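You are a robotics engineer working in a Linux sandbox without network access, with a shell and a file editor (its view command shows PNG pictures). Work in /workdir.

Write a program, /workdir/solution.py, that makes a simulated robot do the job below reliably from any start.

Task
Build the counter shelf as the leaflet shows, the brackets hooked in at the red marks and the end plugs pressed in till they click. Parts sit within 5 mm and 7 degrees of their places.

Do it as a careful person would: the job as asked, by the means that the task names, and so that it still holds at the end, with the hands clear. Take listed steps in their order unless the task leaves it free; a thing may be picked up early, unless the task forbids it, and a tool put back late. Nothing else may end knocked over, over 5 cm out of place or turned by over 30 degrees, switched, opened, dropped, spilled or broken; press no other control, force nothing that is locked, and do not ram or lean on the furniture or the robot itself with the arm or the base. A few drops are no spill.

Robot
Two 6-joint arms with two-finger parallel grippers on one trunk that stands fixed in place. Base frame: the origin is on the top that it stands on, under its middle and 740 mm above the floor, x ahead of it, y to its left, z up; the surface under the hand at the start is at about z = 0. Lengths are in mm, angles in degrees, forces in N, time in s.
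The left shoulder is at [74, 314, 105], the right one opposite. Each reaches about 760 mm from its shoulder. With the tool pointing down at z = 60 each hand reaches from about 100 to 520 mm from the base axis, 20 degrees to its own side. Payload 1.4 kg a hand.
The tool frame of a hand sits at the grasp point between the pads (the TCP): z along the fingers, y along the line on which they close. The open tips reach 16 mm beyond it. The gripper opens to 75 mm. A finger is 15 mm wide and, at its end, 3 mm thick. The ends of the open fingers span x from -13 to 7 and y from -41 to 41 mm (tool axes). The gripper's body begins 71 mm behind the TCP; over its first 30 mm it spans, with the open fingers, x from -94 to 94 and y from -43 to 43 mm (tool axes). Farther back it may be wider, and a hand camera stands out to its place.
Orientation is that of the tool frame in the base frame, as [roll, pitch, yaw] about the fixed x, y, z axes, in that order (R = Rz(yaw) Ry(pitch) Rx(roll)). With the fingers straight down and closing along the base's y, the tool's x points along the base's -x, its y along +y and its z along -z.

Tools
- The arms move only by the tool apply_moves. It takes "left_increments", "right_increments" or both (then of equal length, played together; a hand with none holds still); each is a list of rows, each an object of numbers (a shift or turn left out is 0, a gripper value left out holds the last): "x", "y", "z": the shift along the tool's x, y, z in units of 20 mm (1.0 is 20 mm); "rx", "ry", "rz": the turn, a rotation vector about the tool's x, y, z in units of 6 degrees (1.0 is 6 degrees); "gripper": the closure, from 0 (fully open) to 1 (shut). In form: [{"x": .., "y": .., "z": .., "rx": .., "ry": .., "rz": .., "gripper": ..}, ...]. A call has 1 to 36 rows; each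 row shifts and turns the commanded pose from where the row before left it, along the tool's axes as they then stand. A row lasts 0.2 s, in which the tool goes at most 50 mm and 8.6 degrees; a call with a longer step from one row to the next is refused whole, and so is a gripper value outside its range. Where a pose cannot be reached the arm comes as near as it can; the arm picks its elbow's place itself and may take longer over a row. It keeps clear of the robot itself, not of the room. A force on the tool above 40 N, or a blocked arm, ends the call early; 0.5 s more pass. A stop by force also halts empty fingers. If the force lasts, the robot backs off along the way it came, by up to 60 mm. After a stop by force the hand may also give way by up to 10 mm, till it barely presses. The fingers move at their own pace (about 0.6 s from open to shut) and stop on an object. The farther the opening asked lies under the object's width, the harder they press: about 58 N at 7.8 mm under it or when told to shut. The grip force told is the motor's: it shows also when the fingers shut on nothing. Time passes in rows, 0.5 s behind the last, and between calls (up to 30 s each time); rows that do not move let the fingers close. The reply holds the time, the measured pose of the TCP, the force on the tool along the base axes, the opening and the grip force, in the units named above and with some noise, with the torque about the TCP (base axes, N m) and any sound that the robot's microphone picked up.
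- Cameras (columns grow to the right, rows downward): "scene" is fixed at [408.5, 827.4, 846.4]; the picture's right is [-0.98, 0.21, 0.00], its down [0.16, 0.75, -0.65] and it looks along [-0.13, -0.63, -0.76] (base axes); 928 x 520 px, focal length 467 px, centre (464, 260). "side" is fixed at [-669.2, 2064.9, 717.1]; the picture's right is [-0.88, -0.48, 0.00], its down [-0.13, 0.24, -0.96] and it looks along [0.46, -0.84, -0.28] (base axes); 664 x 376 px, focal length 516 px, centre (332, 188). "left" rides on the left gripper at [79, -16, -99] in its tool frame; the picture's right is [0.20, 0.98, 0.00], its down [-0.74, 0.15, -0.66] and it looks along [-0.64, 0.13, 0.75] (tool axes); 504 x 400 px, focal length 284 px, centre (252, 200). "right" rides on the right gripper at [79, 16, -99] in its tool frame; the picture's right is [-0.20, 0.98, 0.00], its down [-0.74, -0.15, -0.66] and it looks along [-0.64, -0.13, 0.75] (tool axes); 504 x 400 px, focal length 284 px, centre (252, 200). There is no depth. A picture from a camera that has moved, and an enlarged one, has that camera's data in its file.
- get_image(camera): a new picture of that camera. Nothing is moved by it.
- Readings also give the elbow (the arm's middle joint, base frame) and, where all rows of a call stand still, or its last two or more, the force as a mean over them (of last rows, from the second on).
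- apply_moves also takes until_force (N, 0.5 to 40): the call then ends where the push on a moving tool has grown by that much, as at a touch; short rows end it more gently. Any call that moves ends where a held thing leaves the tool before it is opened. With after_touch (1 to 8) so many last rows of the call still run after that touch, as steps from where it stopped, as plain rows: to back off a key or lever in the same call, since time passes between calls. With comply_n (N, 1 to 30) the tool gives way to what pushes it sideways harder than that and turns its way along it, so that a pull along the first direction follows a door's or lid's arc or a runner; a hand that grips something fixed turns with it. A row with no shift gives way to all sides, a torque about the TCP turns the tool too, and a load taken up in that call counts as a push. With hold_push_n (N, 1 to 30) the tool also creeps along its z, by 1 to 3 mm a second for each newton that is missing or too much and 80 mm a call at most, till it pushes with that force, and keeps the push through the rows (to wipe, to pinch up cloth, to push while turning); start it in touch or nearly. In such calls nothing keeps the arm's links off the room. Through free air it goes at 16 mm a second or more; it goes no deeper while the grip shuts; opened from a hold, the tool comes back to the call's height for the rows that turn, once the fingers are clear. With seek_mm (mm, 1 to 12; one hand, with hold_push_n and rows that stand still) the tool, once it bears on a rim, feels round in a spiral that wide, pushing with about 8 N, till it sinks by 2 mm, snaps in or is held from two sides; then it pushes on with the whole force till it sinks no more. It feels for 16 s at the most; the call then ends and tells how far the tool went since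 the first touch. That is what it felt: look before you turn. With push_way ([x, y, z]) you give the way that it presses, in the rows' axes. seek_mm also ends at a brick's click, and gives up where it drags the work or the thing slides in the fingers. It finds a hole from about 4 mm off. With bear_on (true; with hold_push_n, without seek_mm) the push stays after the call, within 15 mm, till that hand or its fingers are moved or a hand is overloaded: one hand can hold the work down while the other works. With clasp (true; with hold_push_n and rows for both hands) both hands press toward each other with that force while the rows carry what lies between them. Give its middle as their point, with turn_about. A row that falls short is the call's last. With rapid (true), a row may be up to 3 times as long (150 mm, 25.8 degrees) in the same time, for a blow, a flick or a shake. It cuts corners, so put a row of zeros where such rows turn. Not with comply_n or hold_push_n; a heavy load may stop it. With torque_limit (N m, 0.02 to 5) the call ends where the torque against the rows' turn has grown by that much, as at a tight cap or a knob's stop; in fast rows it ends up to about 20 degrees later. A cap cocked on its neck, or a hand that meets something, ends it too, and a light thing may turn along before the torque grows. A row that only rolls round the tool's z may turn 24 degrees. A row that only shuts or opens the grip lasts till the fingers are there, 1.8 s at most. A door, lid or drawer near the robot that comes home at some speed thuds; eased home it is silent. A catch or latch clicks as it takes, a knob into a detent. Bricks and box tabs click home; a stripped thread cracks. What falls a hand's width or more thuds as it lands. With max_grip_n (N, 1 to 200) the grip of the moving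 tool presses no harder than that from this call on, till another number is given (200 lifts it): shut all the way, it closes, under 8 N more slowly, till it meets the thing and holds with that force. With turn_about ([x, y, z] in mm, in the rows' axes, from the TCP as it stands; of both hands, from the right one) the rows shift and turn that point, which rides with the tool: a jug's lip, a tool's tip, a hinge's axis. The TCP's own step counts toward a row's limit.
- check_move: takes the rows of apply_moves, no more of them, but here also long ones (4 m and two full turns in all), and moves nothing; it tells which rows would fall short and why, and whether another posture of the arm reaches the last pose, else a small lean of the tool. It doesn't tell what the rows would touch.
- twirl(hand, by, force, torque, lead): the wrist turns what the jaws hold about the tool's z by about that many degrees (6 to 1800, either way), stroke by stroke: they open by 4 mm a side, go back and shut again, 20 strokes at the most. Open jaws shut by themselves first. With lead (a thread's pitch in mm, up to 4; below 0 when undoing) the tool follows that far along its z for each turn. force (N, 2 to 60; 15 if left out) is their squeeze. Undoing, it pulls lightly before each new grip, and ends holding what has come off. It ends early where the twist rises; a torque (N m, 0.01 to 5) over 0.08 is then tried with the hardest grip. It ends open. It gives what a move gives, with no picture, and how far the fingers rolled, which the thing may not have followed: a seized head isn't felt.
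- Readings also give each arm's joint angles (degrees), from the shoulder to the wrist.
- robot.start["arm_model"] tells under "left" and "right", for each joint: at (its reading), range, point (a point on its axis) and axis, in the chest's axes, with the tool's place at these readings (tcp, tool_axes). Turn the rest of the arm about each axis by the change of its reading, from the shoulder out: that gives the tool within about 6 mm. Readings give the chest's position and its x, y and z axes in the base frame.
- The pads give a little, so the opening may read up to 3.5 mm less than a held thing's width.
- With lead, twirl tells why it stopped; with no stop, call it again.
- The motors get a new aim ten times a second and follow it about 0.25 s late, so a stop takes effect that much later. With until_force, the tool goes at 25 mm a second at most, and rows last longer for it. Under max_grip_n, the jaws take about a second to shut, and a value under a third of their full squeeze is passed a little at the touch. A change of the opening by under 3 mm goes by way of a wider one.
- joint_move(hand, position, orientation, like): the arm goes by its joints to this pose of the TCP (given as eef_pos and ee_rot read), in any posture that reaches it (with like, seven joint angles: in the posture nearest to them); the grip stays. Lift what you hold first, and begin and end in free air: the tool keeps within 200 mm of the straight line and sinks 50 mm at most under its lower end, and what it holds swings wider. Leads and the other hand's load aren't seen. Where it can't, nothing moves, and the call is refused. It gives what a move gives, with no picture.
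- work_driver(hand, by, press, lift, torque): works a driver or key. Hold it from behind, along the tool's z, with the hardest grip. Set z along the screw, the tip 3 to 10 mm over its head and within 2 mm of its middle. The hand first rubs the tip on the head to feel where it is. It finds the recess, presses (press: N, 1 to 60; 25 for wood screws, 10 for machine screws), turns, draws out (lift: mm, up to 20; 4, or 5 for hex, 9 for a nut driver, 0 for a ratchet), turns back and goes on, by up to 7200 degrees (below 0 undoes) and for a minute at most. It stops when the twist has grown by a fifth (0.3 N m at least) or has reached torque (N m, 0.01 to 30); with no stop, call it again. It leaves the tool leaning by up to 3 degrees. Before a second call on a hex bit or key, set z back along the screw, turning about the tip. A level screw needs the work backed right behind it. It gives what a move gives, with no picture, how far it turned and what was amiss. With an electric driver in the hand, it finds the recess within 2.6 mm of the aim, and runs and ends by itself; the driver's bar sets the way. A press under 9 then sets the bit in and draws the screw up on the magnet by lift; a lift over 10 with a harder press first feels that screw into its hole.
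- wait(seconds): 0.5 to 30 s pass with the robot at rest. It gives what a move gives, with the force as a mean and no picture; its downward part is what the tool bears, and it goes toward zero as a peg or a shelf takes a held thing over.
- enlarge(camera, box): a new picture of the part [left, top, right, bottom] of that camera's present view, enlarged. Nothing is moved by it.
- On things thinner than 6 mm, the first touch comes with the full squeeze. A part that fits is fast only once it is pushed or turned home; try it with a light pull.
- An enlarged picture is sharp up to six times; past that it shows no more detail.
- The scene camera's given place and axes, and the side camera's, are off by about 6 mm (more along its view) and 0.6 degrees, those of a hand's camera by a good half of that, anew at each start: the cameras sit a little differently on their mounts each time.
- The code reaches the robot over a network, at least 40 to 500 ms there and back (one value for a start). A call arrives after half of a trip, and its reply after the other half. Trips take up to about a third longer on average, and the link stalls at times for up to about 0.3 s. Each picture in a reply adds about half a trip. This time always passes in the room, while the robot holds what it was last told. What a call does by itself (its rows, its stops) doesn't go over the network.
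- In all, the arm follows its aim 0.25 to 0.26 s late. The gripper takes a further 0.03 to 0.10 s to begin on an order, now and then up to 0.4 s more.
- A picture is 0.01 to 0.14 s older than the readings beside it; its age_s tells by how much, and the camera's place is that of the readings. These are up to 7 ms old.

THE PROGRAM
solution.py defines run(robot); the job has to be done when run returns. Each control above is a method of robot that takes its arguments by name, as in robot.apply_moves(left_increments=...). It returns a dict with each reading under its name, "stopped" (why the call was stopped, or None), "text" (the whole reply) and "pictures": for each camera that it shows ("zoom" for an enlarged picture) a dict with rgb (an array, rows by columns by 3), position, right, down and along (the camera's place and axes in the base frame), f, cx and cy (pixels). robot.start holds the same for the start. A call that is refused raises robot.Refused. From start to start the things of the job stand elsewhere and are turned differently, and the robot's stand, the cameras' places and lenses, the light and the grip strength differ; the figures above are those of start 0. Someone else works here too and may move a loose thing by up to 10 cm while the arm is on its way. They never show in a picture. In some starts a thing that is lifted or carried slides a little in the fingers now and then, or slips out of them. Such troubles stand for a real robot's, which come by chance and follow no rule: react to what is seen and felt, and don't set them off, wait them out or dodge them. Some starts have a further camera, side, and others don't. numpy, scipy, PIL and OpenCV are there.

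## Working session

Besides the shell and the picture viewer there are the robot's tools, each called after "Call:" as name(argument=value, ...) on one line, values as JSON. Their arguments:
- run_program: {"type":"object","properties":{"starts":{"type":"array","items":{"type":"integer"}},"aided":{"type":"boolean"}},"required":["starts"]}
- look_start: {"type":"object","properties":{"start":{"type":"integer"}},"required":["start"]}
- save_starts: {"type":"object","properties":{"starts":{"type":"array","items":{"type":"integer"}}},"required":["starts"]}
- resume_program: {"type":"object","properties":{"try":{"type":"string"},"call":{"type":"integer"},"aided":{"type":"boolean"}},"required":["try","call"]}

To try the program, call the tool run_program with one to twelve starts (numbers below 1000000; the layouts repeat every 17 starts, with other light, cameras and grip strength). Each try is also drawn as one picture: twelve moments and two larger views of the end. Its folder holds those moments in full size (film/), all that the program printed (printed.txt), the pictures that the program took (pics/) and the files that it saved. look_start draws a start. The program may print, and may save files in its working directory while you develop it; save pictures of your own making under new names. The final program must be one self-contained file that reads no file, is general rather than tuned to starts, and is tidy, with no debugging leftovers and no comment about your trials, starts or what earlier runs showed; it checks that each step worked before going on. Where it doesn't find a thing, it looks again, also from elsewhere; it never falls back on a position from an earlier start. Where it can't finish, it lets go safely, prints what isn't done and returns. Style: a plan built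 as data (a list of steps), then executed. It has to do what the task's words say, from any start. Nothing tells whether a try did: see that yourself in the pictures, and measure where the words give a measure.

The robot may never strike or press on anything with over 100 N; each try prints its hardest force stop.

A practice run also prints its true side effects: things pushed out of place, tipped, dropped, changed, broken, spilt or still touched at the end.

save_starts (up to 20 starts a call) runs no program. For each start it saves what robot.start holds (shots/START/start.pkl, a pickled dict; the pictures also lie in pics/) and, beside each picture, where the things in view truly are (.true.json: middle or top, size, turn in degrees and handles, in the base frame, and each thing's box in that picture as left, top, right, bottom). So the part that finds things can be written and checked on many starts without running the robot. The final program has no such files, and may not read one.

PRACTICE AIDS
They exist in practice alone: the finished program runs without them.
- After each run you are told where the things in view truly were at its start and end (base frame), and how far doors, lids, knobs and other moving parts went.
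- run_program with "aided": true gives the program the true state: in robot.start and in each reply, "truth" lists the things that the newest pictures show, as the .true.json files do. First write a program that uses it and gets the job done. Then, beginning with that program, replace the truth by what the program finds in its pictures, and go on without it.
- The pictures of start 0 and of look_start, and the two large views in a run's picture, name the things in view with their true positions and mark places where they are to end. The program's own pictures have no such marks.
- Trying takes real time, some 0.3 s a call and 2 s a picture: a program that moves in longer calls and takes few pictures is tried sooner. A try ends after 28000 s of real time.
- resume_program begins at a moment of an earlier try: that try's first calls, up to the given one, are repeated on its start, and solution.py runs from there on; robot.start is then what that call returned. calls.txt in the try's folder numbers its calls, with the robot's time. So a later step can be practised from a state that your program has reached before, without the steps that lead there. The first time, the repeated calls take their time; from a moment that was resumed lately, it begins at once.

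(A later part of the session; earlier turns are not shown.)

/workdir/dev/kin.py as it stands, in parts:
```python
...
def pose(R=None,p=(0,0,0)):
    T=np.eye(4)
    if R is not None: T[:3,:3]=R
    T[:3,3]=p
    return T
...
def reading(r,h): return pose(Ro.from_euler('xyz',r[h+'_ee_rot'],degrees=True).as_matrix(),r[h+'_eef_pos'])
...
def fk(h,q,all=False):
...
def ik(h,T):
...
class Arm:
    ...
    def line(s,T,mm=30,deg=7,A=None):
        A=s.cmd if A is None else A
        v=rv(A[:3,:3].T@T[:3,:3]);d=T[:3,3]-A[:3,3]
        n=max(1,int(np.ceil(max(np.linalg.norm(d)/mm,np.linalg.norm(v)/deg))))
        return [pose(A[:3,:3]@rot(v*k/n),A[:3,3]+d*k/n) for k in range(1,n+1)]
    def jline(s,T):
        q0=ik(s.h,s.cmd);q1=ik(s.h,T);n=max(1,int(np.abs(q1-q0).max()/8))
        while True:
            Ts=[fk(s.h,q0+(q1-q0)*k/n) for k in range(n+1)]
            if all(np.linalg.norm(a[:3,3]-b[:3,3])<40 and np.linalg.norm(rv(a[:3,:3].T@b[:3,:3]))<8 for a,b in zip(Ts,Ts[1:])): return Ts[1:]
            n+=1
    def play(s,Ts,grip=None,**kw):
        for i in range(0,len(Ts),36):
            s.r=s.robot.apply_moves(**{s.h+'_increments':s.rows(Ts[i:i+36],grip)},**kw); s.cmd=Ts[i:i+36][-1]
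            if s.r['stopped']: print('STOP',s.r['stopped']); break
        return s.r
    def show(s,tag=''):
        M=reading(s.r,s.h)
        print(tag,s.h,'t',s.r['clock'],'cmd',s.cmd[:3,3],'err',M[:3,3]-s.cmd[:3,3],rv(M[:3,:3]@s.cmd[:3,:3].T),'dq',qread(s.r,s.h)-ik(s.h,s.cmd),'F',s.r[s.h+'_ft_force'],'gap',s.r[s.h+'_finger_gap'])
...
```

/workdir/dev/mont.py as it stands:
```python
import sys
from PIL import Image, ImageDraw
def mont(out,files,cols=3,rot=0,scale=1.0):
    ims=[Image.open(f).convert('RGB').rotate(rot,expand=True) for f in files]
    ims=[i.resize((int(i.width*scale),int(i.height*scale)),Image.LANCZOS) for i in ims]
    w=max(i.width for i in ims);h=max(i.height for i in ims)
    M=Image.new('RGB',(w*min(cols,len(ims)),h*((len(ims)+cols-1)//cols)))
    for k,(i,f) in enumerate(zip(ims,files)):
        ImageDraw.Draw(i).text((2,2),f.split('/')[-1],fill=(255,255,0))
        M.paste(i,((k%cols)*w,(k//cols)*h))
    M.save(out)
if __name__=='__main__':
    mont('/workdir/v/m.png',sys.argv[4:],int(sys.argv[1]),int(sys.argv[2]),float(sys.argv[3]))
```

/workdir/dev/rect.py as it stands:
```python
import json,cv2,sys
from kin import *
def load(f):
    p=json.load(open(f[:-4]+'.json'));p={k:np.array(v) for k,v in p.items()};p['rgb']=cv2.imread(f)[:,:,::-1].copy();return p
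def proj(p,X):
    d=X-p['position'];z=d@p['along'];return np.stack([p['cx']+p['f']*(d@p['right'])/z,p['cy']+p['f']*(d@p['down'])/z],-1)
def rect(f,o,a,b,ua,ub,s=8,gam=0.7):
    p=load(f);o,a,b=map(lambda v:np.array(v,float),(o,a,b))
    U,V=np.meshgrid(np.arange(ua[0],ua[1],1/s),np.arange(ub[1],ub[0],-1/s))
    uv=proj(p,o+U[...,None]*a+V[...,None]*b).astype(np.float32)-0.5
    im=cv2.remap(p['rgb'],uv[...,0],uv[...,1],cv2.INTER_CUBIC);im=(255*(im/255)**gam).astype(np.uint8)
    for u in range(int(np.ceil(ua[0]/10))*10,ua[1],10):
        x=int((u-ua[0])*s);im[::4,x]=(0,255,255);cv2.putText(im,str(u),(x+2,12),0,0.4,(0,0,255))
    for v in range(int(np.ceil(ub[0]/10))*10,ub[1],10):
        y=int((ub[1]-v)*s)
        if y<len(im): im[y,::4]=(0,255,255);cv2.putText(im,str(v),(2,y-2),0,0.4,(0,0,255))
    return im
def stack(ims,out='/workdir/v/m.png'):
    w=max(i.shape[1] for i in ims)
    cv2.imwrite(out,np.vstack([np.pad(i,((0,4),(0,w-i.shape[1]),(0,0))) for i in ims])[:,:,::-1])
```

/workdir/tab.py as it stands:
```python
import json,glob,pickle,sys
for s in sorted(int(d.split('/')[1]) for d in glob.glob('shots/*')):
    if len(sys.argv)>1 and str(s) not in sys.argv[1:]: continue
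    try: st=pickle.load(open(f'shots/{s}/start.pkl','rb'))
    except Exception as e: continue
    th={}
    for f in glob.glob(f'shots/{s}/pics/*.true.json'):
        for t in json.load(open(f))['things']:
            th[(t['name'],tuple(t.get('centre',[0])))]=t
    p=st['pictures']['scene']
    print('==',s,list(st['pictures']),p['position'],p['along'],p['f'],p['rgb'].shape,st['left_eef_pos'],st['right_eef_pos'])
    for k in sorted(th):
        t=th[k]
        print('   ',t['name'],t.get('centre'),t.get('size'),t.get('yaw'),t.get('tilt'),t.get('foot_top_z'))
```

Call:
run_program(starts=[16])

```text
start 16: the program crashed; ended at 25 s after 28 calls; force stops 0; side effects: none; picture: runs/007_start16/film.png
truly, at the start (base frame, mm): shelf plinth middle [225.0, -22.0, 35.0], turned -74.0 degrees; slotted upright middle [381.0, 230.0, 28.0], turned -90.0 degrees; hook bracket middle [313.0, 283.0, 35.0], turned -90.0 degrees; hook bracket middle [468.0, 283.0, 35.0], turned -90.0 degrees; shelf board middle [381.0, 389.0, 56.0], turned -180.0 degrees; front rail middle [358.0, 333.0, 24.0], turned 8.0 degrees; slotted upright middle [381.0, -290.0, 28.0], turned -90.0 degrees; hook bracket middle [313.0, -343.0, 35.0], turned -90.0 degrees; hook bracket middle [468.0, -343.0, 35.0], turned -90.0 degrees; shelf board middle [381.0, -450.0, 56.0], turned 0.0 degrees; front rail middle [401.0, -393.0, 24.0], turned 0.0 degrees; end plug middle [174.0, 346.0, 12.0], turned 166.0 degrees; end plug middle [172.0, -402.0, 12.0], turned -169.0 degrees; shelf parts tray middle [381.0, 308.0, 21.0], turned -90.0 degrees; shelf parts tray middle [381.0, -368.0, 21.0], turned -90.0 degrees; counter shelf leaflet middle [511.0, -30.0, 133.0], turned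 -90.0 degrees
truly, at the end (base frame, mm): shelf plinth middle [225.0, -22.0, 35.0], turned -74.0 degrees; slotted upright middle [381.0, 230.0, 28.0], turned -90.0 degrees; hook bracket middle [313.0, 283.0, 35.0], turned -90.0 degrees; hook bracket middle [468.0, 283.0, 35.0], turned -90.0 degrees; shelf board middle [381.0, 389.0, 56.0], turned -180.0 degrees; front rail middle [358.0, 333.0, 24.0], turned 8.0 degrees; slotted upright middle [381.0, -290.0, 28.0], turned -90.0 degrees; hook bracket middle [313.0, -343.0, 35.0], turned -90.0 degrees; hook bracket middle [468.0, -343.0, 35.0], turned -90.0 degrees; shelf board middle [381.0, -450.0, 56.0], turned 0.0 degrees; front rail middle [401.0, -393.0, 24.0], turned 0.0 degrees; end plug middle [174.0, 346.0, 12.0], turned 166.0 degrees; end plug middle [172.0, -402.0, 12.0], turned -169.0 degrees; shelf parts tray middle [381.0, -368.0, 21.0], turned -90.0 degrees; shelf parts tray middle [381.0, 308.0, 21.0], turned -90.0 degrees; counter shelf leaflet middle [511.0, -30.0, 133.0], turned -90.0 degrees
06, 0.0, 0.0]
d3.00 t 15.3 q-q0 [2.8  1.97 2.53 2.12 2.21 2.51] err [-0.2  -1.03 -0.47 -0.88 -0.79 -0.49] [0.5, -0.5, 0.1] [-0.06, -0.01, -0.05]
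d2.50 t 16.1 q-q0 [2.56 2.03 2.38 2.21 2.24 2.47] err [ 0.06 -0.47 -0.12 -0.29 -0.26 -0.03] [-0.3, 0.3, -0.3] [-0.03, -0.04, 0.01]
d2.00 t 16.9 q-q0 [2.49 2.03 2.38 2.19 2.17 2.38] err [0.49 0.03 0.38 0.19 0.17 0.38] [-0.9, 0.3, -0.6] [-0.02, 0.02, -0.01]
d1.50 t 17.7 q-q0 [1.8  1.99 2.34 2.19 2.14 2.17] err [0.3  0.49 0.84 0.69 0.64 0.67] [-0.6, 0.4, -0.7] [0.01, 0.0, 0.01]
d1.00 t 18.6 q-q0 [1.43 1.94 1.69 2.19 2.09 1.55] err [0.43 0.94 0.69 1.19 1.09 0.55] [-0.1, 0.4, -0.2] [0.03, 0.04, -0.01]
d0.50 t 19.4 q-q0 [0.82 1.9  1.61 1.69 1.72 1.15] err [0.32 1.4  1.11 1.19 1.22 0.65] [0.4, 0.4, -0.8] [0.08, 0.02, 0.01]
d0.00 t 20.2 q-q0 [0.39 1.72 0.88 1.58 1.06 0.8 ] err [0.39 1.72 0.88 1.58 1.06 0.8 ] [0.0, -0.3, -0.8] [0.07, 0.03, 0.04]
d-0.50 t 21.0 q-q0 [0.   1.15 0.4  1.4  0.43 0.27] err [0.5  1.65 0.9  1.9  0.93 0.77] [0.3, 0.3, -1.3] [0.07, 0.02, 0.01]
d-1.00 t 21.8 q-q0 [-0.54  0.63  0.08  0.43  0.06 -0.3 ] err [0.46 1.63 1.08 1.43 1.06 0.7 ] [1.3, 0.3, -1.4] [0.04, 0.03, 0.02]
d-1.25 t 22.6 q-q0 [-0.67  0.59 -0.51  0.56 -0.46 -0.51] err [0.58 1.84 0.74 1.81 0.79 0.74] [0.6, -0.5, -0.6] [0.04, 0.05, 0.02]
d-1.50 t 23.4 q-q0 [-1.14 -0.23 -0.53 -0.39 -0.59 -0.63] err [0.36 1.27 0.97 1.11 0.91 0.87] [1.1, -0.1, -0.4] [0.05, 0.03, -0.01]
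still t 25.0 q-q0 [-1.18 -0.22 -0.62 -0.39 -0.58 -0.68] err [0.32 1.28 0.88 1.11 0.92 0.82] [0.0, 0.0, -1.0] [0.02, 0.03, -0.01]
Traceback (most recent call last):
  File "solution.py", line 19, in run
    L.play([fk('left',q0+a) for a in (3,3,-2.5,-2.5,2,2,-1.5,-1.5,1,1,-.6,-.6,.3,.3,0,0)]);sh('dither')
    ~~~~~~^^^^^^^^^^^^^^^^^^^^^^^^^^^^^^^^^^^^^^^^^^^^^^^^^^^^^^^^^^^^^^^^^^^^^^^^^^^^^^^^
  File "/workdir/dev/kin.py", line 82, in play
    s.r=s.robot.apply_moves(**{s.h+'_increments':s.rows(Ts[i:i+36],grip)},**kw); s.cmd=Ts[i:i+36][-1]
        ~~~~~~~~~~~~~~~~~~~^^^^^^^^^^^^^^^^^^^^^^^^^^^^^^^^^^^^^^^^^^^^^^^^^^^^
Refused: row 1 steps farther than a row can; nothing moved
```

```bash
cd /workdir; head -22 runs/007*/printed.txt
```

```text
up left t 0.8 cmd [399.8 292.3 140. ] err [ 1.9 -0.1 -4.1] [ 0.  -0.7 -0. ] dq [ 0.03 -0.45  1.43 -1.77 -0.   -0.07] F [-1.5, 0.2, -1.1] gap 75.1
 left t 2.0 cmd [338.53 300.   206.72] err [-4.13 -5.6   0.98] [-1.07  1.3   0.23] dq [-0.5  0.4 -0.7  1.6 -0.9 -0.9] F [1.3, -0.4, 2.7] gap 75.1
at t 3.8 q-q0 [ 0.19 -1.05 -0.73  2.66 -1.63 -1.67] err [ 0.19 -1.05 -0.73  2.66 -1.63 -1.67] [-0.1, -0.3, 1.7] [-0.01, 0.06, -0.02]
still t 4.6 q-q0 [ 0.26 -0.97 -0.76  1.35 -0.9  -0.96] err [ 0.26 -0.97 -0.76  1.35 -0.9  -0.96] [0.3, 0.4, 1.1] [-0.02, 0.06, -0.02]
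still t 6.2 q-q0 [ 0.23 -0.89 -0.84  1.45 -0.86 -0.95] err [ 0.23 -0.89 -0.84  1.45 -0.86 -0.95] [-0.8, 0.5, 0.4] [-0.04, 0.02, -0.01]
d0.25 t 7.0 q-q0 [ 0.3  -0.66 -0.82  1.37 -0.89 -0.68] err [ 0.05 -0.91 -1.07  1.12 -1.14 -0.93] [-0.4, 0.5, 0.9] [-0.04, 0.05, -0.05]
d0.50 t 7.8 q-q0 [ 0.43 -0.53 -0.54  1.28 -0.42 -0.51] err [-0.07 -1.03 -1.04  0.78 -0.92 -1.01] [0.2, 0.2, 0.4] [-0.03, 0.04, -0.02]
d0.75 t 8.7 q-q0 [ 0.48 -0.54  0.29  1.3   0.02 -0.3 ] err [-0.27 -1.29 -0.46  0.55 -0.73 -1.05] [-1.1, 0.4, 1.5] [-0.04, 0.04, 0.0]
d1.00 t 9.5 q-q0 [ 0.54 -0.09  0.33  1.26  0.16 -0.23] err [-0.46 -1.09 -0.67  0.26 -0.84 -1.23] [-0.6, 0.1, 0.2] [-0.05, 0.0, 0.01]
d1.25 t 10.3 q-q0 [0.72 0.25 0.3  1.32 0.22 0.22] err [-0.53 -1.   -0.95  0.07 -1.03 -1.03] [-0.6, -0.2, 0.7] [-0.07, 0.02, 0.0]
d1.50 t 11.1 q-q0 [0.84 0.55 0.53 1.34 0.71 0.53] err [-0.66 -0.95 -0.97 -0.16 -0.79 -0.97] [0.0, -0.2, 0.0] [-0.06, 0.02, 0.01]
d2.00 t 11.9 q-q0 [1.51 1.09 0.91 1.42 1.02 1.06] err [-0.49 -0.91 -1.09 -0.58 -0.98 -0.94] [-0.4, -0.1, 0.5] [-0.04, -0.02, -0.03]
d2.50 t 12.8 q-q0 [1.74 1.37 1.57 1.4  1.82 1.51] err [-0.76 -1.13 -0.93 -1.1  -0.68 -0.99] [-0.9, 0.1, 0.9] [-0.05, -0.07, 0.01]
d3.00 t 13.7 q-q0 [2.46 1.68 2.38 1.67 2.09 2.07] err [-0.54 -1.32 -0.62 -1.33 -0.91 -0.93] [0.1, -0.6, 0.8] [-0.04, -0.05, -0.01]
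d3.25 t 14.5 q-q0 [2.83 2.03 2.44 2.2  2.16 2.44] err [-0.42 -1.22 -0.81 -1.05 -1.09 -0.81] [-0.2, 0.3, -0.1] [-0.06, 0.0, 0.0]
d3.00 t 15.3 q-q0 [2.8  1.97 2.53 2.12 2.21 2.51] err [-0.2  -1.03 -0.47 -0.88 -0.79 -0.49] [0.5, -0.5, 0.1] [-0.06, -0.01, -0.05]
d2.50 t 16.1 q-q0 [2.56 2.03 2.38 2.21 2.24 2.47] err [ 0.06 -0.47 -0.12 -0.29 -0.26 -0.03] [-0.3, 0.3, -0.3] [-0.03, -0.04, 0.01]
d2.00 t 16.9 q-q0 [2.49 2.03 2.38 2.19 2.17 2.38] err [0.49 0.03 0.38 0.19 0.17 0.38] [-0.9, 0.3, -0.6] [-0.02, 0.02, -0.01]
d1.50 t 17.7 q-q0 [1.8  1.99 2.34 2.19 2.14 2.17] err [0.3  0.49 0.84 0.69 0.64 0.67] [-0.6, 0.4, -0.7] [0.01, 0.0, 0.01]
d1.00 t 18.6 q-q0 [1.43 1.94 1.69 2.19 2.09 1.55] err [0.43 0.94 0.69 1.19 1.09 0.55] [-0.1, 0.4, -0.2] [0.03, 0.04, -0.01]
d0.50 t 19.4 q-q0 [0.82 1.9  1.61 1.69 1.72 1.15] err [0.32 1.4  1.11 1.19 1.22 0.65] [0.4, 0.4, -0.8] [0.08, 0.02, 0.01]
d0.00 t 20.2 q-q0 [0.39 1.72 0.88 1.58 1.06 0.8 ] err [0.39 1.72 0.88 1.58 1.06 0.8 ] [0.0, -0.3, -0.8] [0.07, 0.03, 0.04]
```

```bash
cd /workdir; cat > solution.py <<'E'
import sys; sys.path.insert(0,'/workdir/dev')
from kin import *
import time,json
def run(robot):
    L=Arm(robot,'left');t0=time.time()
    def Q(): return ik('left',reading(L.r,'left'))
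    def sh(tag):
        q=Q();print(tag,'err',q-q0,reading(L.r,'left')[:3,3]-fk('left',q0)[:3,3])
    q0=np.array([-20,5,95,35,20,15.])
    T=L.cmd.copy();T[2,3]=135;L.play(L.line(T))
    L.play(L.jline(fk('left',[0,0,85,80,0,0])))
    L.play(L.jline(fk('left',q0)));sh('at')
    def P(seq): L.play([fk('left',q0+a) for a in seq])
    for k in range(5):
        P((-2,-4,-4,-4,-2,0,0,0));sh('appr')
    for k in range(4):
        P((-2,-4,-4,-4,-3,-2,-1.5,-1,-.5,0,0));sh('slow')
    for k in range(4):
        P((2,2,0,-2,-2,1,1.7,1.7,-1,-1.4,-1.4,1.1,1.1,-.8,-.8,.5,.5,0,0));sh('dither')
    for k in range(4):
        P((1.5,-1.5,1.4,-1.4,1.3,-1.3,1.2,-1.2,1.1,-1.1,1,-1,.9,-.9,.8,-.8,.7,-.7,0));sh('fastdither')
    for sg in (1,-1):
      for a in (0.8,1.0,1.2,1.2,1.4,1.4,1.6,1.6,1.8,2.0,2.0,2.4):
        q=Q();L.play([fk('left',q+sg*a),fk('left',q)]);print('pulse',sg*a,Q()-q)
    print(time.time()-t0,L.r['clock'])
    r=robot.joint_move(hand='left',position=list(L.cmd[:3,3]+[0,30,30]),orientation=list(Ro.from_matrix(L.cmd[:3,:3]).as_euler('xyz',degrees=True)))
    L.r=r;L.cmd=pose(L.cmd[:3,:3],L.cmd[:3,3]+[0,30,30]);L.show('jm')
    L.play([L.cmd]);L.show('still')
    L.play(L.line(fk('left',q0)));sh('back')
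    for g in (0.25,0.5,0.75,0.9,1,0.5,0):
        L.play([L.cmd],grip=g);print(g,L.r['left_finger_gap'],L.r['left_finger_force'],L.r['clock'])
    print(time.time()-t0,L.r['clock'])
E
```

```text
(no output)
```

Call:
run_program(starts=[16])

```text
start 16: the program crashed; ended at 26 s after 13 calls; force stops 0; side effects: none; picture: runs/008_start16/film.png
truly, at the start (base frame, mm): shelf plinth middle [225.0, -22.0, 35.0], turned -74.0 degrees; slotted upright middle [381.0, 230.0, 28.0], turned -90.0 degrees; hook bracket middle [313.0, 283.0, 35.0], turned -90.0 degrees; hook bracket middle [468.0, 283.0, 35.0], turned -90.0 degrees; shelf board middle [381.0, 389.0, 56.0], turned -180.0 degrees; front rail middle [358.0, 333.0, 24.0], turned 8.0 degrees; slotted upright middle [381.0, -290.0, 28.0], turned -90.0 degrees; hook bracket middle [313.0, -343.0, 35.0], turned -90.0 degrees; hook bracket middle [468.0, -343.0, 35.0], turned -90.0 degrees; shelf board middle [381.0, -450.0, 56.0], turned 0.0 degrees; front rail middle [401.0, -393.0, 24.0], turned 0.0 degrees; end plug middle [174.0, 346.0, 12.0], turned 166.0 degrees; end plug middle [172.0, -402.0, 12.0], turned -169.0 degrees; shelf parts tray middle [381.0, 308.0, 21.0], turned -90.0 degrees; shelf parts tray middle [381.0, -368.0, 21.0], turned -90.0 degrees; counter shelf leaflet middle [511.0, -30.0, 133.0], turned -90.0 degrees
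truly, at the end (base frame, mm): shelf plinth middle [225.0, -22.0, 35.0], turned -74.0 degrees; slotted upright middle [381.0, 230.0, 28.0], turned -90.0 degrees; hook bracket middle [313.0, 283.0, 35.0], turned -90.0 degrees; hook bracket middle [468.0, 283.0, 35.0], turned -90.0 degrees; shelf board middle [381.0, 389.0, 56.0], turned -180.0 degrees; front rail middle [358.0, 333.0, 24.0], turned 8.0 degrees; slotted upright middle [381.0, -290.0, 28.0], turned -90.0 degrees; hook bracket middle [313.0, -343.0, 35.0], turned -90.0 degrees; hook bracket middle [468.0, -343.0, 35.0], turned -90.0 degrees; shelf board middle [381.0, -450.0, 56.0], turned 0.0 degrees; front rail middle [401.0, -393.0, 24.0], turned 0.0 degrees; end plug middle [174.0, 346.0, 12.0], turned 166.0 degrees; end plug middle [172.0, -402.0, 12.0], turned -169.0 degrees; shelf parts tray middle [381.0, -368.0, 21.0], turned -90.0 degrees; shelf parts tray middle [381.0, 308.0, 21.0], turned -90.0 degrees; counter shelf leaflet middle [511.0, -30.0, 133.0], turned -90.0 degrees
at err [ 0.21 -0.94 -0.95  2.6  -1.7  -1.51] [-7.22 -1.74  5.18]
appr err [-0.16 -0.62 -0.77 -1.2  -1.22 -0.82] [ 4.28 -6.94 11.18]
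appr err [-0.24 -0.78 -0.82 -1.08 -1.09 -0.89] [ 3.68 -7.04 12.48]
appr err [-0.22 -0.9  -0.47 -1.26 -1.09 -0.6 ] [ 3.18 -6.44 11.48]
appr err [-0.02 -0.63 -0.78 -1.24 -1.33 -0.47] [ 4.68 -6.04 11.48]
appr err [-0.41 -0.73 -1.11 -0.78 -1.   -0.84] [ 3.38 -7.94 13.48]
slow err [-0.42 -0.88 -1.17 -1.02 -1.2  -0.72] [ 3.98 -8.74 15.38]
slow err [-0.41 -1.13 -0.96 -1.26 -0.86 -0.73] [ 3.78 -7.64 16.58]
slow err [-0.34 -0.87 -1.35 -0.82 -1.28 -0.74] [ 3.98 -8.34 15.98]
slow err [-0.38 -1.   -0.95 -1.16 -1.1  -0.86] [ 3.68 -8.14 15.18]
Traceback (most recent call last):
  File "solution.py", line 19, in run
    P((2,2,0,-2,-2,1,1.7,1.7,-1,-1.4,-1.4,1.1,1.1,-.8,-.8,.5,.5,0,0));sh('dither')
    ~^^^^^^^^^^^^^^^^^^^^^^^^^^^^^^^^^^^^^^^^^^^^^^^^^^^^^^^^^^^^^^^^
  File "solution.py", line 13, in P
    def P(seq): L.play([fk('left',q0+a) for a in seq])
                ~~~~~~^^^^^^^^^^^^^^^^^^^^^^^^^^^^^^^^
  File "/workdir/dev/kin.py", line 82, in play
    s.r=s.robot.apply_moves(**{s.h+'_increments':s.rows(Ts[i:i+36],grip)},**kw); s.cmd=Ts[i:i+36][-1]
        ~~~~~~~~~~~~~~~~~~~^^^^^^^^^^^^^^^^^^^^^^^^^^^^^^^^^^^^^^^^^^^^^^^^^^^^
Refused: row 6 steps farther than a row can; nothing moved
```

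```bash
cd /workdir; head -32 runs/008*/printed.txt
```

```text
at err [ 0.21 -0.94 -0.95  2.6  -1.7  -1.51] [-7.22 -1.74  5.18]
appr err [-0.16 -0.62 -0.77 -1.2  -1.22 -0.82] [ 4.28 -6.94 11.18]
appr err [-0.24 -0.78 -0.82 -1.08 -1.09 -0.89] [ 3.68 -7.04 12.48]
appr err [-0.22 -0.9  -0.47 -1.26 -1.09 -0.6 ] [ 3.18 -6.44 11.48]
appr err [-0.02 -0.63 -0.78 -1.24 -1.33 -0.47] [ 4.68 -6.04 11.48]
appr err [-0.41 -0.73 -1.11 -0.78 -1.   -0.84] [ 3.38 -7.94 13.48]
slow err [-0.42 -0.88 -1.17 -1.02 -1.2  -0.72] [ 3.98 -8.74 15.38]
slow err [-0.41 -1.13 -0.96 -1.26 -0.86 -0.73] [ 3.78 -7.64 16.58]
slow err [-0.34 -0.87 -1.35 -0.82 -1.28 -0.74] [ 3.98 -8.34 15.98]
slow err [-0.38 -1.   -0.95 -1.16 -1.1  -0.86] [ 3.68 -8.14 15.18]
Traceback (most recent call last):
  File "solution.py", line 19, in run
    P((2,2,0,-2,-2,1,1.7,1.7,-1,-1.4,-1.4,1.1,1.1,-.8,-.8,.5,.5,0,0));sh('dither')
    ~^^^^^^^^^^^^^^^^^^^^^^^^^^^^^^^^^^^^^^^^^^^^^^^^^^^^^^^^^^^^^^^^
  File "solution.py", line 13, in P
    def P(seq): L.play([fk('left',q0+a) for a in seq])
                ~~~~~~^^^^^^^^^^^^^^^^^^^^^^^^^^^^^^^^
  File "/workdir/dev/kin.py", line 82, in play
    s.r=s.robot.apply_moves(**{s.h+'_increments':s.rows(Ts[i:i+36],grip)},**kw); s.cmd=Ts[i:i+36][-1]
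        ~~~~~~~~~~~~~~~~~~~^^^^^^^^^^^^^^^^^^^^^^^^^^^^^^^^^^^^^^^^^^^^^^^^^^^^
Refused: row 6 steps farther than a row can; nothing moved
```

```bash
cd /workdir; python3 - <<'E'
s=open('solution.py').read()
s=s.replace("def P(seq): L.play([fk('left',q0+a) for a in seq])","def P(seq): L.play([fk('left',q0+a) for a in seq],rapid=True)")
s=s.replace("range(5)","range(0)").replace("""    for k in range(4):
        P((-2,-4,-4,-4,-3,-2,-1.5,-1,-.5,0,0));sh('slow')
""","")
s=s.replace("fk('left',q)]);","fk('left',q)],rapid=True);")
open('solution.py','w').write(s)
E
```

```text
(no output)
```

Call:
run_program(starts=[16])

```text
start 16: the program ran to its end; ended at 73 s after 45 calls; force stops 0; side effects: none; picture: runs/009_start16/film.png
truly, at the start (base frame, mm): shelf plinth middle [225.0, -22.0, 35.0], turned -74.0 degrees; slotted upright middle [381.0, 230.0, 28.0], turned -90.0 degrees; hook bracket middle [313.0, 283.0, 35.0], turned -90.0 degrees; hook bracket middle [468.0, 283.0, 35.0], turned -90.0 degrees; shelf board middle [381.0, 389.0, 56.0], turned -180.0 degrees; front rail middle [358.0, 333.0, 24.0], turned 8.0 degrees; slotted upright middle [381.0, -290.0, 28.0], turned -90.0 degrees; hook bracket middle [313.0, -343.0, 35.0], turned -90.0 degrees; hook bracket middle [468.0, -343.0, 35.0], turned -90.0 degrees; shelf board middle [381.0, -450.0, 56.0], turned 0.0 degrees; front rail middle [401.0, -393.0, 24.0], turned 0.0 degrees; end plug middle [174.0, 346.0, 12.0], turned 166.0 degrees; end plug middle [172.0, -402.0, 12.0], turned -169.0 degrees; shelf parts tray middle [381.0, 308.0, 21.0], turned -90.0 degrees; shelf parts tray middle [381.0, -368.0, 21.0], turned -90.0 degrees; counter shelf leaflet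 middle [511.0, -30.0, 133.0], turned -90.0 degrees
truly, at the end (base frame, mm): shelf plinth middle [225.0, -22.0, 35.0], turned -74.0 degrees; slotted upright middle [381.0, 230.0, 28.0], turned -90.0 degrees; hook bracket middle [313.0, 283.0, 35.0], turned -90.0 degrees; hook bracket middle [468.0, 283.0, 35.0], turned -90.0 degrees; shelf board middle [381.0, 389.0, 56.0], turned -180.0 degrees; front rail middle [358.0, 333.0, 24.0], turned 8.0 degrees; slotted upright middle [381.0, -290.0, 28.0], turned -90.0 degrees; hook bracket middle [313.0, -343.0, 35.0], turned -90.0 degrees; hook bracket middle [468.0, -343.0, 35.0], turned -90.0 degrees; shelf board middle [381.0, -450.0, 56.0], turned 0.0 degrees; front rail middle [401.0, -393.0, 24.0], turned 0.0 degrees; end plug middle [174.0, 346.0, 12.0], turned 166.0 degrees; end plug middle [172.0, -402.0, 12.0], turned -169.0 degrees; shelf parts tray middle [381.0, -368.0, 21.0], turned -90.0 degrees; shelf parts tray middle [381.0, 308.0, 21.0], turned -90.0 degrees; counter shelf leaflet middle [511.0, -30.0, 133.0], turned -90.0 degrees
at err [ 0.31 -0.91 -1.05  2.85 -1.91 -1.59] [-7.62 -1.44  4.88]
dither err [ 0.02  0.24  0.29 -0.05 -0.14  0.04] [-0.32 -0.14 -3.62]
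dither err [ 0.    0.47 -0.33  0.14 -0.08 -0.01] [ 1.18 -0.64 -1.52]
dither err [-0.22  0.68 -0.    0.14  0.01 -0.26] [ 0.18 -1.94 -5.22]
dither err [ 0.08  0.36  0.64 -0.08  0.02 -0.06] [-1.02  0.96 -6.62]
fastdither err [ 0.01  0.39  0.42 -0.07  0.11 -0.15] [-0.42  0.46 -5.32]
fastdither err [ 0.1   0.34  0.31 -0.07  0.05 -0.01] [-0.02  0.96 -4.22]
fastdither err [ 0.11  0.36  0.19  0.02  0.05 -0.01] [ 0.08  0.96 -3.82]
fastdither err [0.07 0.39 0.13 0.01 0.1  0.04] [ 0.28  0.76 -3.52]
pulse 0.8 [-0.02  0.01  0.04 -0.04  0.01 -0.01]
pulse 1.0 [-0.02  0.01 -0.01  0.01  0.01 -0.01]
pulse 1.2 [ 0.19 -0.03  0.04 -0.03 -0.06  0.07]
pulse 1.2 [-0.02 -0.01  0.01  0.01  0.01 -0.02]
pulse 1.4 [ 0.08  0.06 -0.07  0.04  0.06  0.1 ]
pulse 1.4 [ 0.15 -0.08  0.12 -0.08 -0.11  0.12]
pulse 1.6 [ 0.18 -0.    0.15 -0.05  0.02  0.19]
pulse 1.6 [ 0.19  0.09 -0.07  0.1   0.08  0.13]
pulse 1.8 [0.33 0.1  0.02 0.1  0.14 0.1 ]
pulse 2.0 [0.24 0.22 0.12 0.25 0.3  0.13]
pulse 2.0 [ 0.2   0.22 -0.1   0.8   0.2   0.14]
pulse 2.4 [0.26 0.19 0.49 0.55 0.35 0.29]
pulse -0.8 [-0.01 -0.05  0.07 -0.08  0.03  0.09]
pulse -1.0 [-0.03  0.02 -0.02  0.01  0.02 -0.03]
pulse -1.2 [-0.19 -0.01  0.05 -0.03  0.01 -0.19]
pulse -1.2 [-0.06  0.03 -0.04  0.03  0.04 -0.05]
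pulse -1.4 [-0.05  0.03 -0.13  0.12 -0.13  0.03]
pulse -1.4 [-0.05 -0.04  0.   -0.09  0.04  0.03]
pulse -1.6 [-0.25  0.07 -0.13  0.05 -0.02 -0.15]
pulse -1.6 [-0.26 -0.07  0.05 -0.02 -0.08 -0.08]
pulse -1.8 [-0.44  0.01 -0.08  0.11 -0.05 -0.24]
pulse -2.0 [-0.48  0.03 -0.43 -0.08 -0.02 -0.27]
pulse -2.0 [-0.37 -0.06 -0.21 -0.13 -0.16 -0.17]
pulse -2.4 [-0.9   0.09 -0.47  0.04 -0.14 -0.66]
63.10315251350403 63.9
jm left t 64.7 cmd [478.5 249.4 214. ] err [  5.   -0.1 -12.6] [0.44 0.04 1.83] dq [-0.3   1.43  1.3  -2.09  1.73 -1.31] F [-0.5, 0.4, -0.2] gap 75.1
still left t 65.5 cmd [478.5 249.4 214. ] err [  2.4  -0.  -14.2] [0.66 1.   1.14] dq [-0.3   1.33  1.2  -1.19  1.23 -0.81] F [0.2, 0.5, -1.6] gap 75.1
back err [ 0.25  0.82 -1.09  2.14 -1.05  1.17] [-2.02  0.56 -3.82]
0.25 55.9 0.1 67.5
0.5 38.1 0.1 68.6
0.75 18.9 0.0 69.6
0.9 8.1 0.0 70.6
1 0.0 46.4 71.4
0.5 38.1 0.1 72.4
0 75.1 0.1 73.4
72.33708214759827 73.4
```

```bash
cd /workdir; head -24 runs/009*/printed.txt
```

```text
at err [ 0.31 -0.91 -1.05  2.85 -1.91 -1.59] [-7.62 -1.44  4.88]
dither err [ 0.02  0.24  0.29 -0.05 -0.14  0.04] [-0.32 -0.14 -3.62]
dither err [ 0.    0.47 -0.33  0.14 -0.08 -0.01] [ 1.18 -0.64 -1.52]
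dither err [-0.22  0.68 -0.    0.14  0.01 -0.26] [ 0.18 -1.94 -5.22]
dither err [ 0.08  0.36  0.64 -0.08  0.02 -0.06] [-1.02  0.96 -6.62]
fastdither err [ 0.01  0.39  0.42 -0.07  0.11 -0.15] [-0.42  0.46 -5.32]
fastdither err [ 0.1   0.34  0.31 -0.07  0.05 -0.01] [-0.02  0.96 -4.22]
fastdither err [ 0.11  0.36  0.19  0.02  0.05 -0.01] [ 0.08  0.96 -3.82]
fastdither err [0.07 0.39 0.13 0.01 0.1  0.04] [ 0.28  0.76 -3.52]
pulse 0.8 [-0.02  0.01  0.04 -0.04  0.01 -0.01]
pulse 1.0 [-0.02  0.01 -0.01  0.01  0.01 -0.01]
pulse 1.2 [ 0.19 -0.03  0.04 -0.03 -0.06  0.07]
pulse 1.2 [-0.02 -0.01  0.01  0.01  0.01 -0.02]
pulse 1.4 [ 0.08  0.06 -0.07  0.04  0.06  0.1 ]
pulse 1.4 [ 0.15 -0.08  0.12 -0.08 -0.11  0.12]
pulse 1.6 [ 0.18 -0.    0.15 -0.05  0.02  0.19]
pulse 1.6 [ 0.19  0.09 -0.07  0.1   0.08  0.13]
pulse 1.8 [0.33 0.1  0.02 0.1  0.14 0.1 ]
pulse 2.0 [0.24 0.22 0.12 0.25 0.3  0.13]
pulse 2.0 [ 0.2   0.22 -0.1   0.8   0.2   0.14]
pulse 2.4 [0.26 0.19 0.49 0.55 0.35 0.29]
pulse -0.8 [-0.01 -0.05  0.07 -0.08  0.03  0.09]
pulse -1.0 [-0.03  0.02 -0.02  0.01  0.02 -0.03]
pulse -1.2 [-0.19 -0.01  0.05 -0.03  0.01 -0.19]
```

```bash
cd /workdir
cat > solution.py <<'E'
import sys; sys.path.insert(0,'/workdir/dev')
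from kin import *
import time,json
def run(robot):
    L=Arm(robot,'left');p=robot.start['pictures']['scene']
    T=L.cmd.copy();T[2,3]=135;L.play(L.line(T))
    L.play(L.jline(fk('left',[0,0,75,70,0,0])))
    rng=np.random.default_rng(0)
    qs=rng.uniform([-50,-15,50,-60,-80,-110],[10,20,95,80,80,110],(30000,6));Ts=np.array([fk('left',q) for q in qs])
    v=Ts[:,:3,3]-60*Ts[:,:3,2]-p['position'];v/=np.linalg.norm(v,axis=1)[:,None]
    ok=(Ts[:,2,3]>300)&(Ts[:,0,3]<450)
    out=[]
    for ax,sg,g in [(1,1,0),(0,-1,0),(0,-1,1),(0,1,0),(2,-1,0),(1,-1,1)]:
        s=sg*np.einsum('ij,ij->i',v,Ts[:,:3,ax])-9*~ok;k=s.argmax()
        if s[k]<0.8: print('skip',ax,sg,s[k]);continue
        L.play(L.jline(Ts[k])+[Ts[k]]*4,grip=g)
        M=reading(L.r,'left');c=M[:3,3]-80*M[:3,2]
        d=c-p['position'];u=p['cx']+p['f']*(d@p['right'])/(d@p['along']);w=p['cy']+p['f']*(d@p['down'])/(d@p['along'])
        u=np.clip(u,210,718);w=np.clip(w,118,402)
        r=robot.enlarge(camera='scene',box=[int(u-210),int(w-118),int(u+210),int(w+118)])
        robot.get_image(camera='left')
        out.append([ax,sg,M.tolist()]);print(ax,sg,s[k],qs[k])
    print(list(r))
    json.dump(out,open('o.json','w'))
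E
```

```text
(no output)
```

Call:
run_program(starts=[4])

```text
start 4: the program ran to its end; ended at 40 s after 20 calls; force stops 0; side effects: none; picture: runs/010_start4/film.png
truly, at the start (base frame, mm): shelf plinth middle [274.0, 193.0, 35.0], turned -103.0 degrees; slotted upright middle [381.0, 430.0, 28.0], turned -90.0 degrees; hook bracket middle [313.0, 483.0, 35.0], turned -90.0 degrees; hook bracket middle [468.0, 483.0, 35.0], turned -90.0 degrees; shelf board middle [381.0, 590.0, 56.0], turned -180.0 degrees; front rail middle [401.0, 533.0, 24.0], turned 0.0 degrees; slotted upright middle [385.0, -108.0, 28.0], turned -91.0 degrees; hook bracket middle [317.0, -160.0, 35.0], turned -91.0 degrees; hook bracket middle [472.0, -161.0, 35.0], turned -91.0 degrees; shelf board middle [384.0, -267.0, 56.0], turned -1.0 degrees; front rail middle [404.0, -211.0, 24.0], turned -1.0 degrees; end plug middle [286.0, 638.0, 12.0], turned -104.0 degrees; end plug middle [140.0, -259.0, 12.0], turned -69.0 degrees; shelf parts tray middle [385.0, -186.0, 21.0], turned -91.0 degrees; shelf parts tray middle [381.0, 508.0, 21.0], turned -90.0 degrees; teal t-shirt middle [161.0, -569.0, 44.0], its own corners (two of the hem, then the upper outer ends) [[173.0, -638.0, 1.0], [169.0, -428.0, 9.0], [222.0, -515.0, 1.0], [212.0, -554.0, 1.0]], the middle of its top edge [234.0, -499.0, 1.0], 14% lying open
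truly, at the end (base frame, mm): shelf plinth middle [274.0, 193.0, 35.0], turned -103.0 degrees; slotted upright middle [381.0, 430.0, 28.0], turned -90.0 degrees; hook bracket middle [313.0, 483.0, 35.0], turned -90.0 degrees; hook bracket middle [468.0, 483.0, 35.0], turned -90.0 degrees; shelf board middle [381.0, 590.0, 56.0], turned -180.0 degrees; front rail middle [401.0, 533.0, 24.0], turned 0.0 degrees; slotted upright middle [385.0, -108.0, 28.0], turned -91.0 degrees; hook bracket middle [317.0, -160.0, 35.0], turned -91.0 degrees; hook bracket middle [472.0, -161.0, 35.0], turned -91.0 degrees; shelf board middle [384.0, -267.0, 56.0], turned -1.0 degrees; front rail middle [404.0, -211.0, 24.0], turned -1.0 degrees; end plug middle [286.0, 638.0, 12.0], turned -104.0 degrees; end plug middle [140.0, -259.0, 12.0], turned -69.0 degrees; shelf parts tray middle [385.0, -186.0, 21.0], turned -91.0 degrees; teal t-shirt middle [161.0, -569.0, 44.0], its own corners (two of the hem, then the upper outer ends) [[173.0, -638.0, 1.0], [169.0, -428.0, 9.0], [222.0, -515.0, 1.0], [212.0, -554.0, 1.0]], the middle of its top edge [234.0, -499.0, 1.0], 14% lying open
1 1 0.8424675282532357 [ -43.91   15.66   63.87  -42.81   17.13 -109.79]
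0 -1 0.9999221587379495 [-18.5  -13.46  76.75 -53.6   -8.81  92.58]
0 -1 0.9999221587379495 [-18.5  -13.46  76.75 -53.6   -8.81  92.58]
0 1 0.9999637893025222 [-47.38   4.19  63.48   6.44  37.94 -63.15]
2 -1 0.9999625693372061 [ -5.48  -4.2   64.39 -40.8   70.69  11.44]
1 -1 0.9999590728427289 [-25.97   2.03  58.68 -50.65  -4.21  17.31]
['stopped', 'text', '2.20 times; it has an f, cx and cy of its own', 'pictures']
```

```bash
cd /workdir/dev; python3 -c "
from rect import *
import glob
d=glob.glob('/workdir/runs/010*')[0]
z=sorted(glob.glob(d+'/pics/*zoom.png'));o=json.load(open(d+'/o.json'))
ims=[]
for f,(ax,sg,M) in zip(z,o):
    M=np.array(M);R=M[:3,:3];p=M[:3,3]
    if ax==1: ims.append(rect(f,p,R[:,2],R[:,0],(-270,30),(-110,110),s=3,gam=0.5))
    if ax==0: ims.append(rect(f,p-20*R[:,0],R[:,2],R[:,1],(-270,30),(-90,90),s=3,gam=0.5))
    if ax==2: ims.append(rect(f,p-70*R[:,2],R[:,0],R[:,1],(-150,150),(-90,90),s=3,gam=0.5))
print([i[:2] for i in o])
H=max(i.shape[0] for i in ims);ims=[np.pad(i,((0,H-i.shape[0]),(0,0),(0,0))) for i in ims]
stack([np.hstack(ims[i:i+2]) for i in range(0,len(ims),2)])
"

```

```text
[[1, 1], [0, -1], [0, -1], [0, 1], [2, -1], [1, -1]]
```

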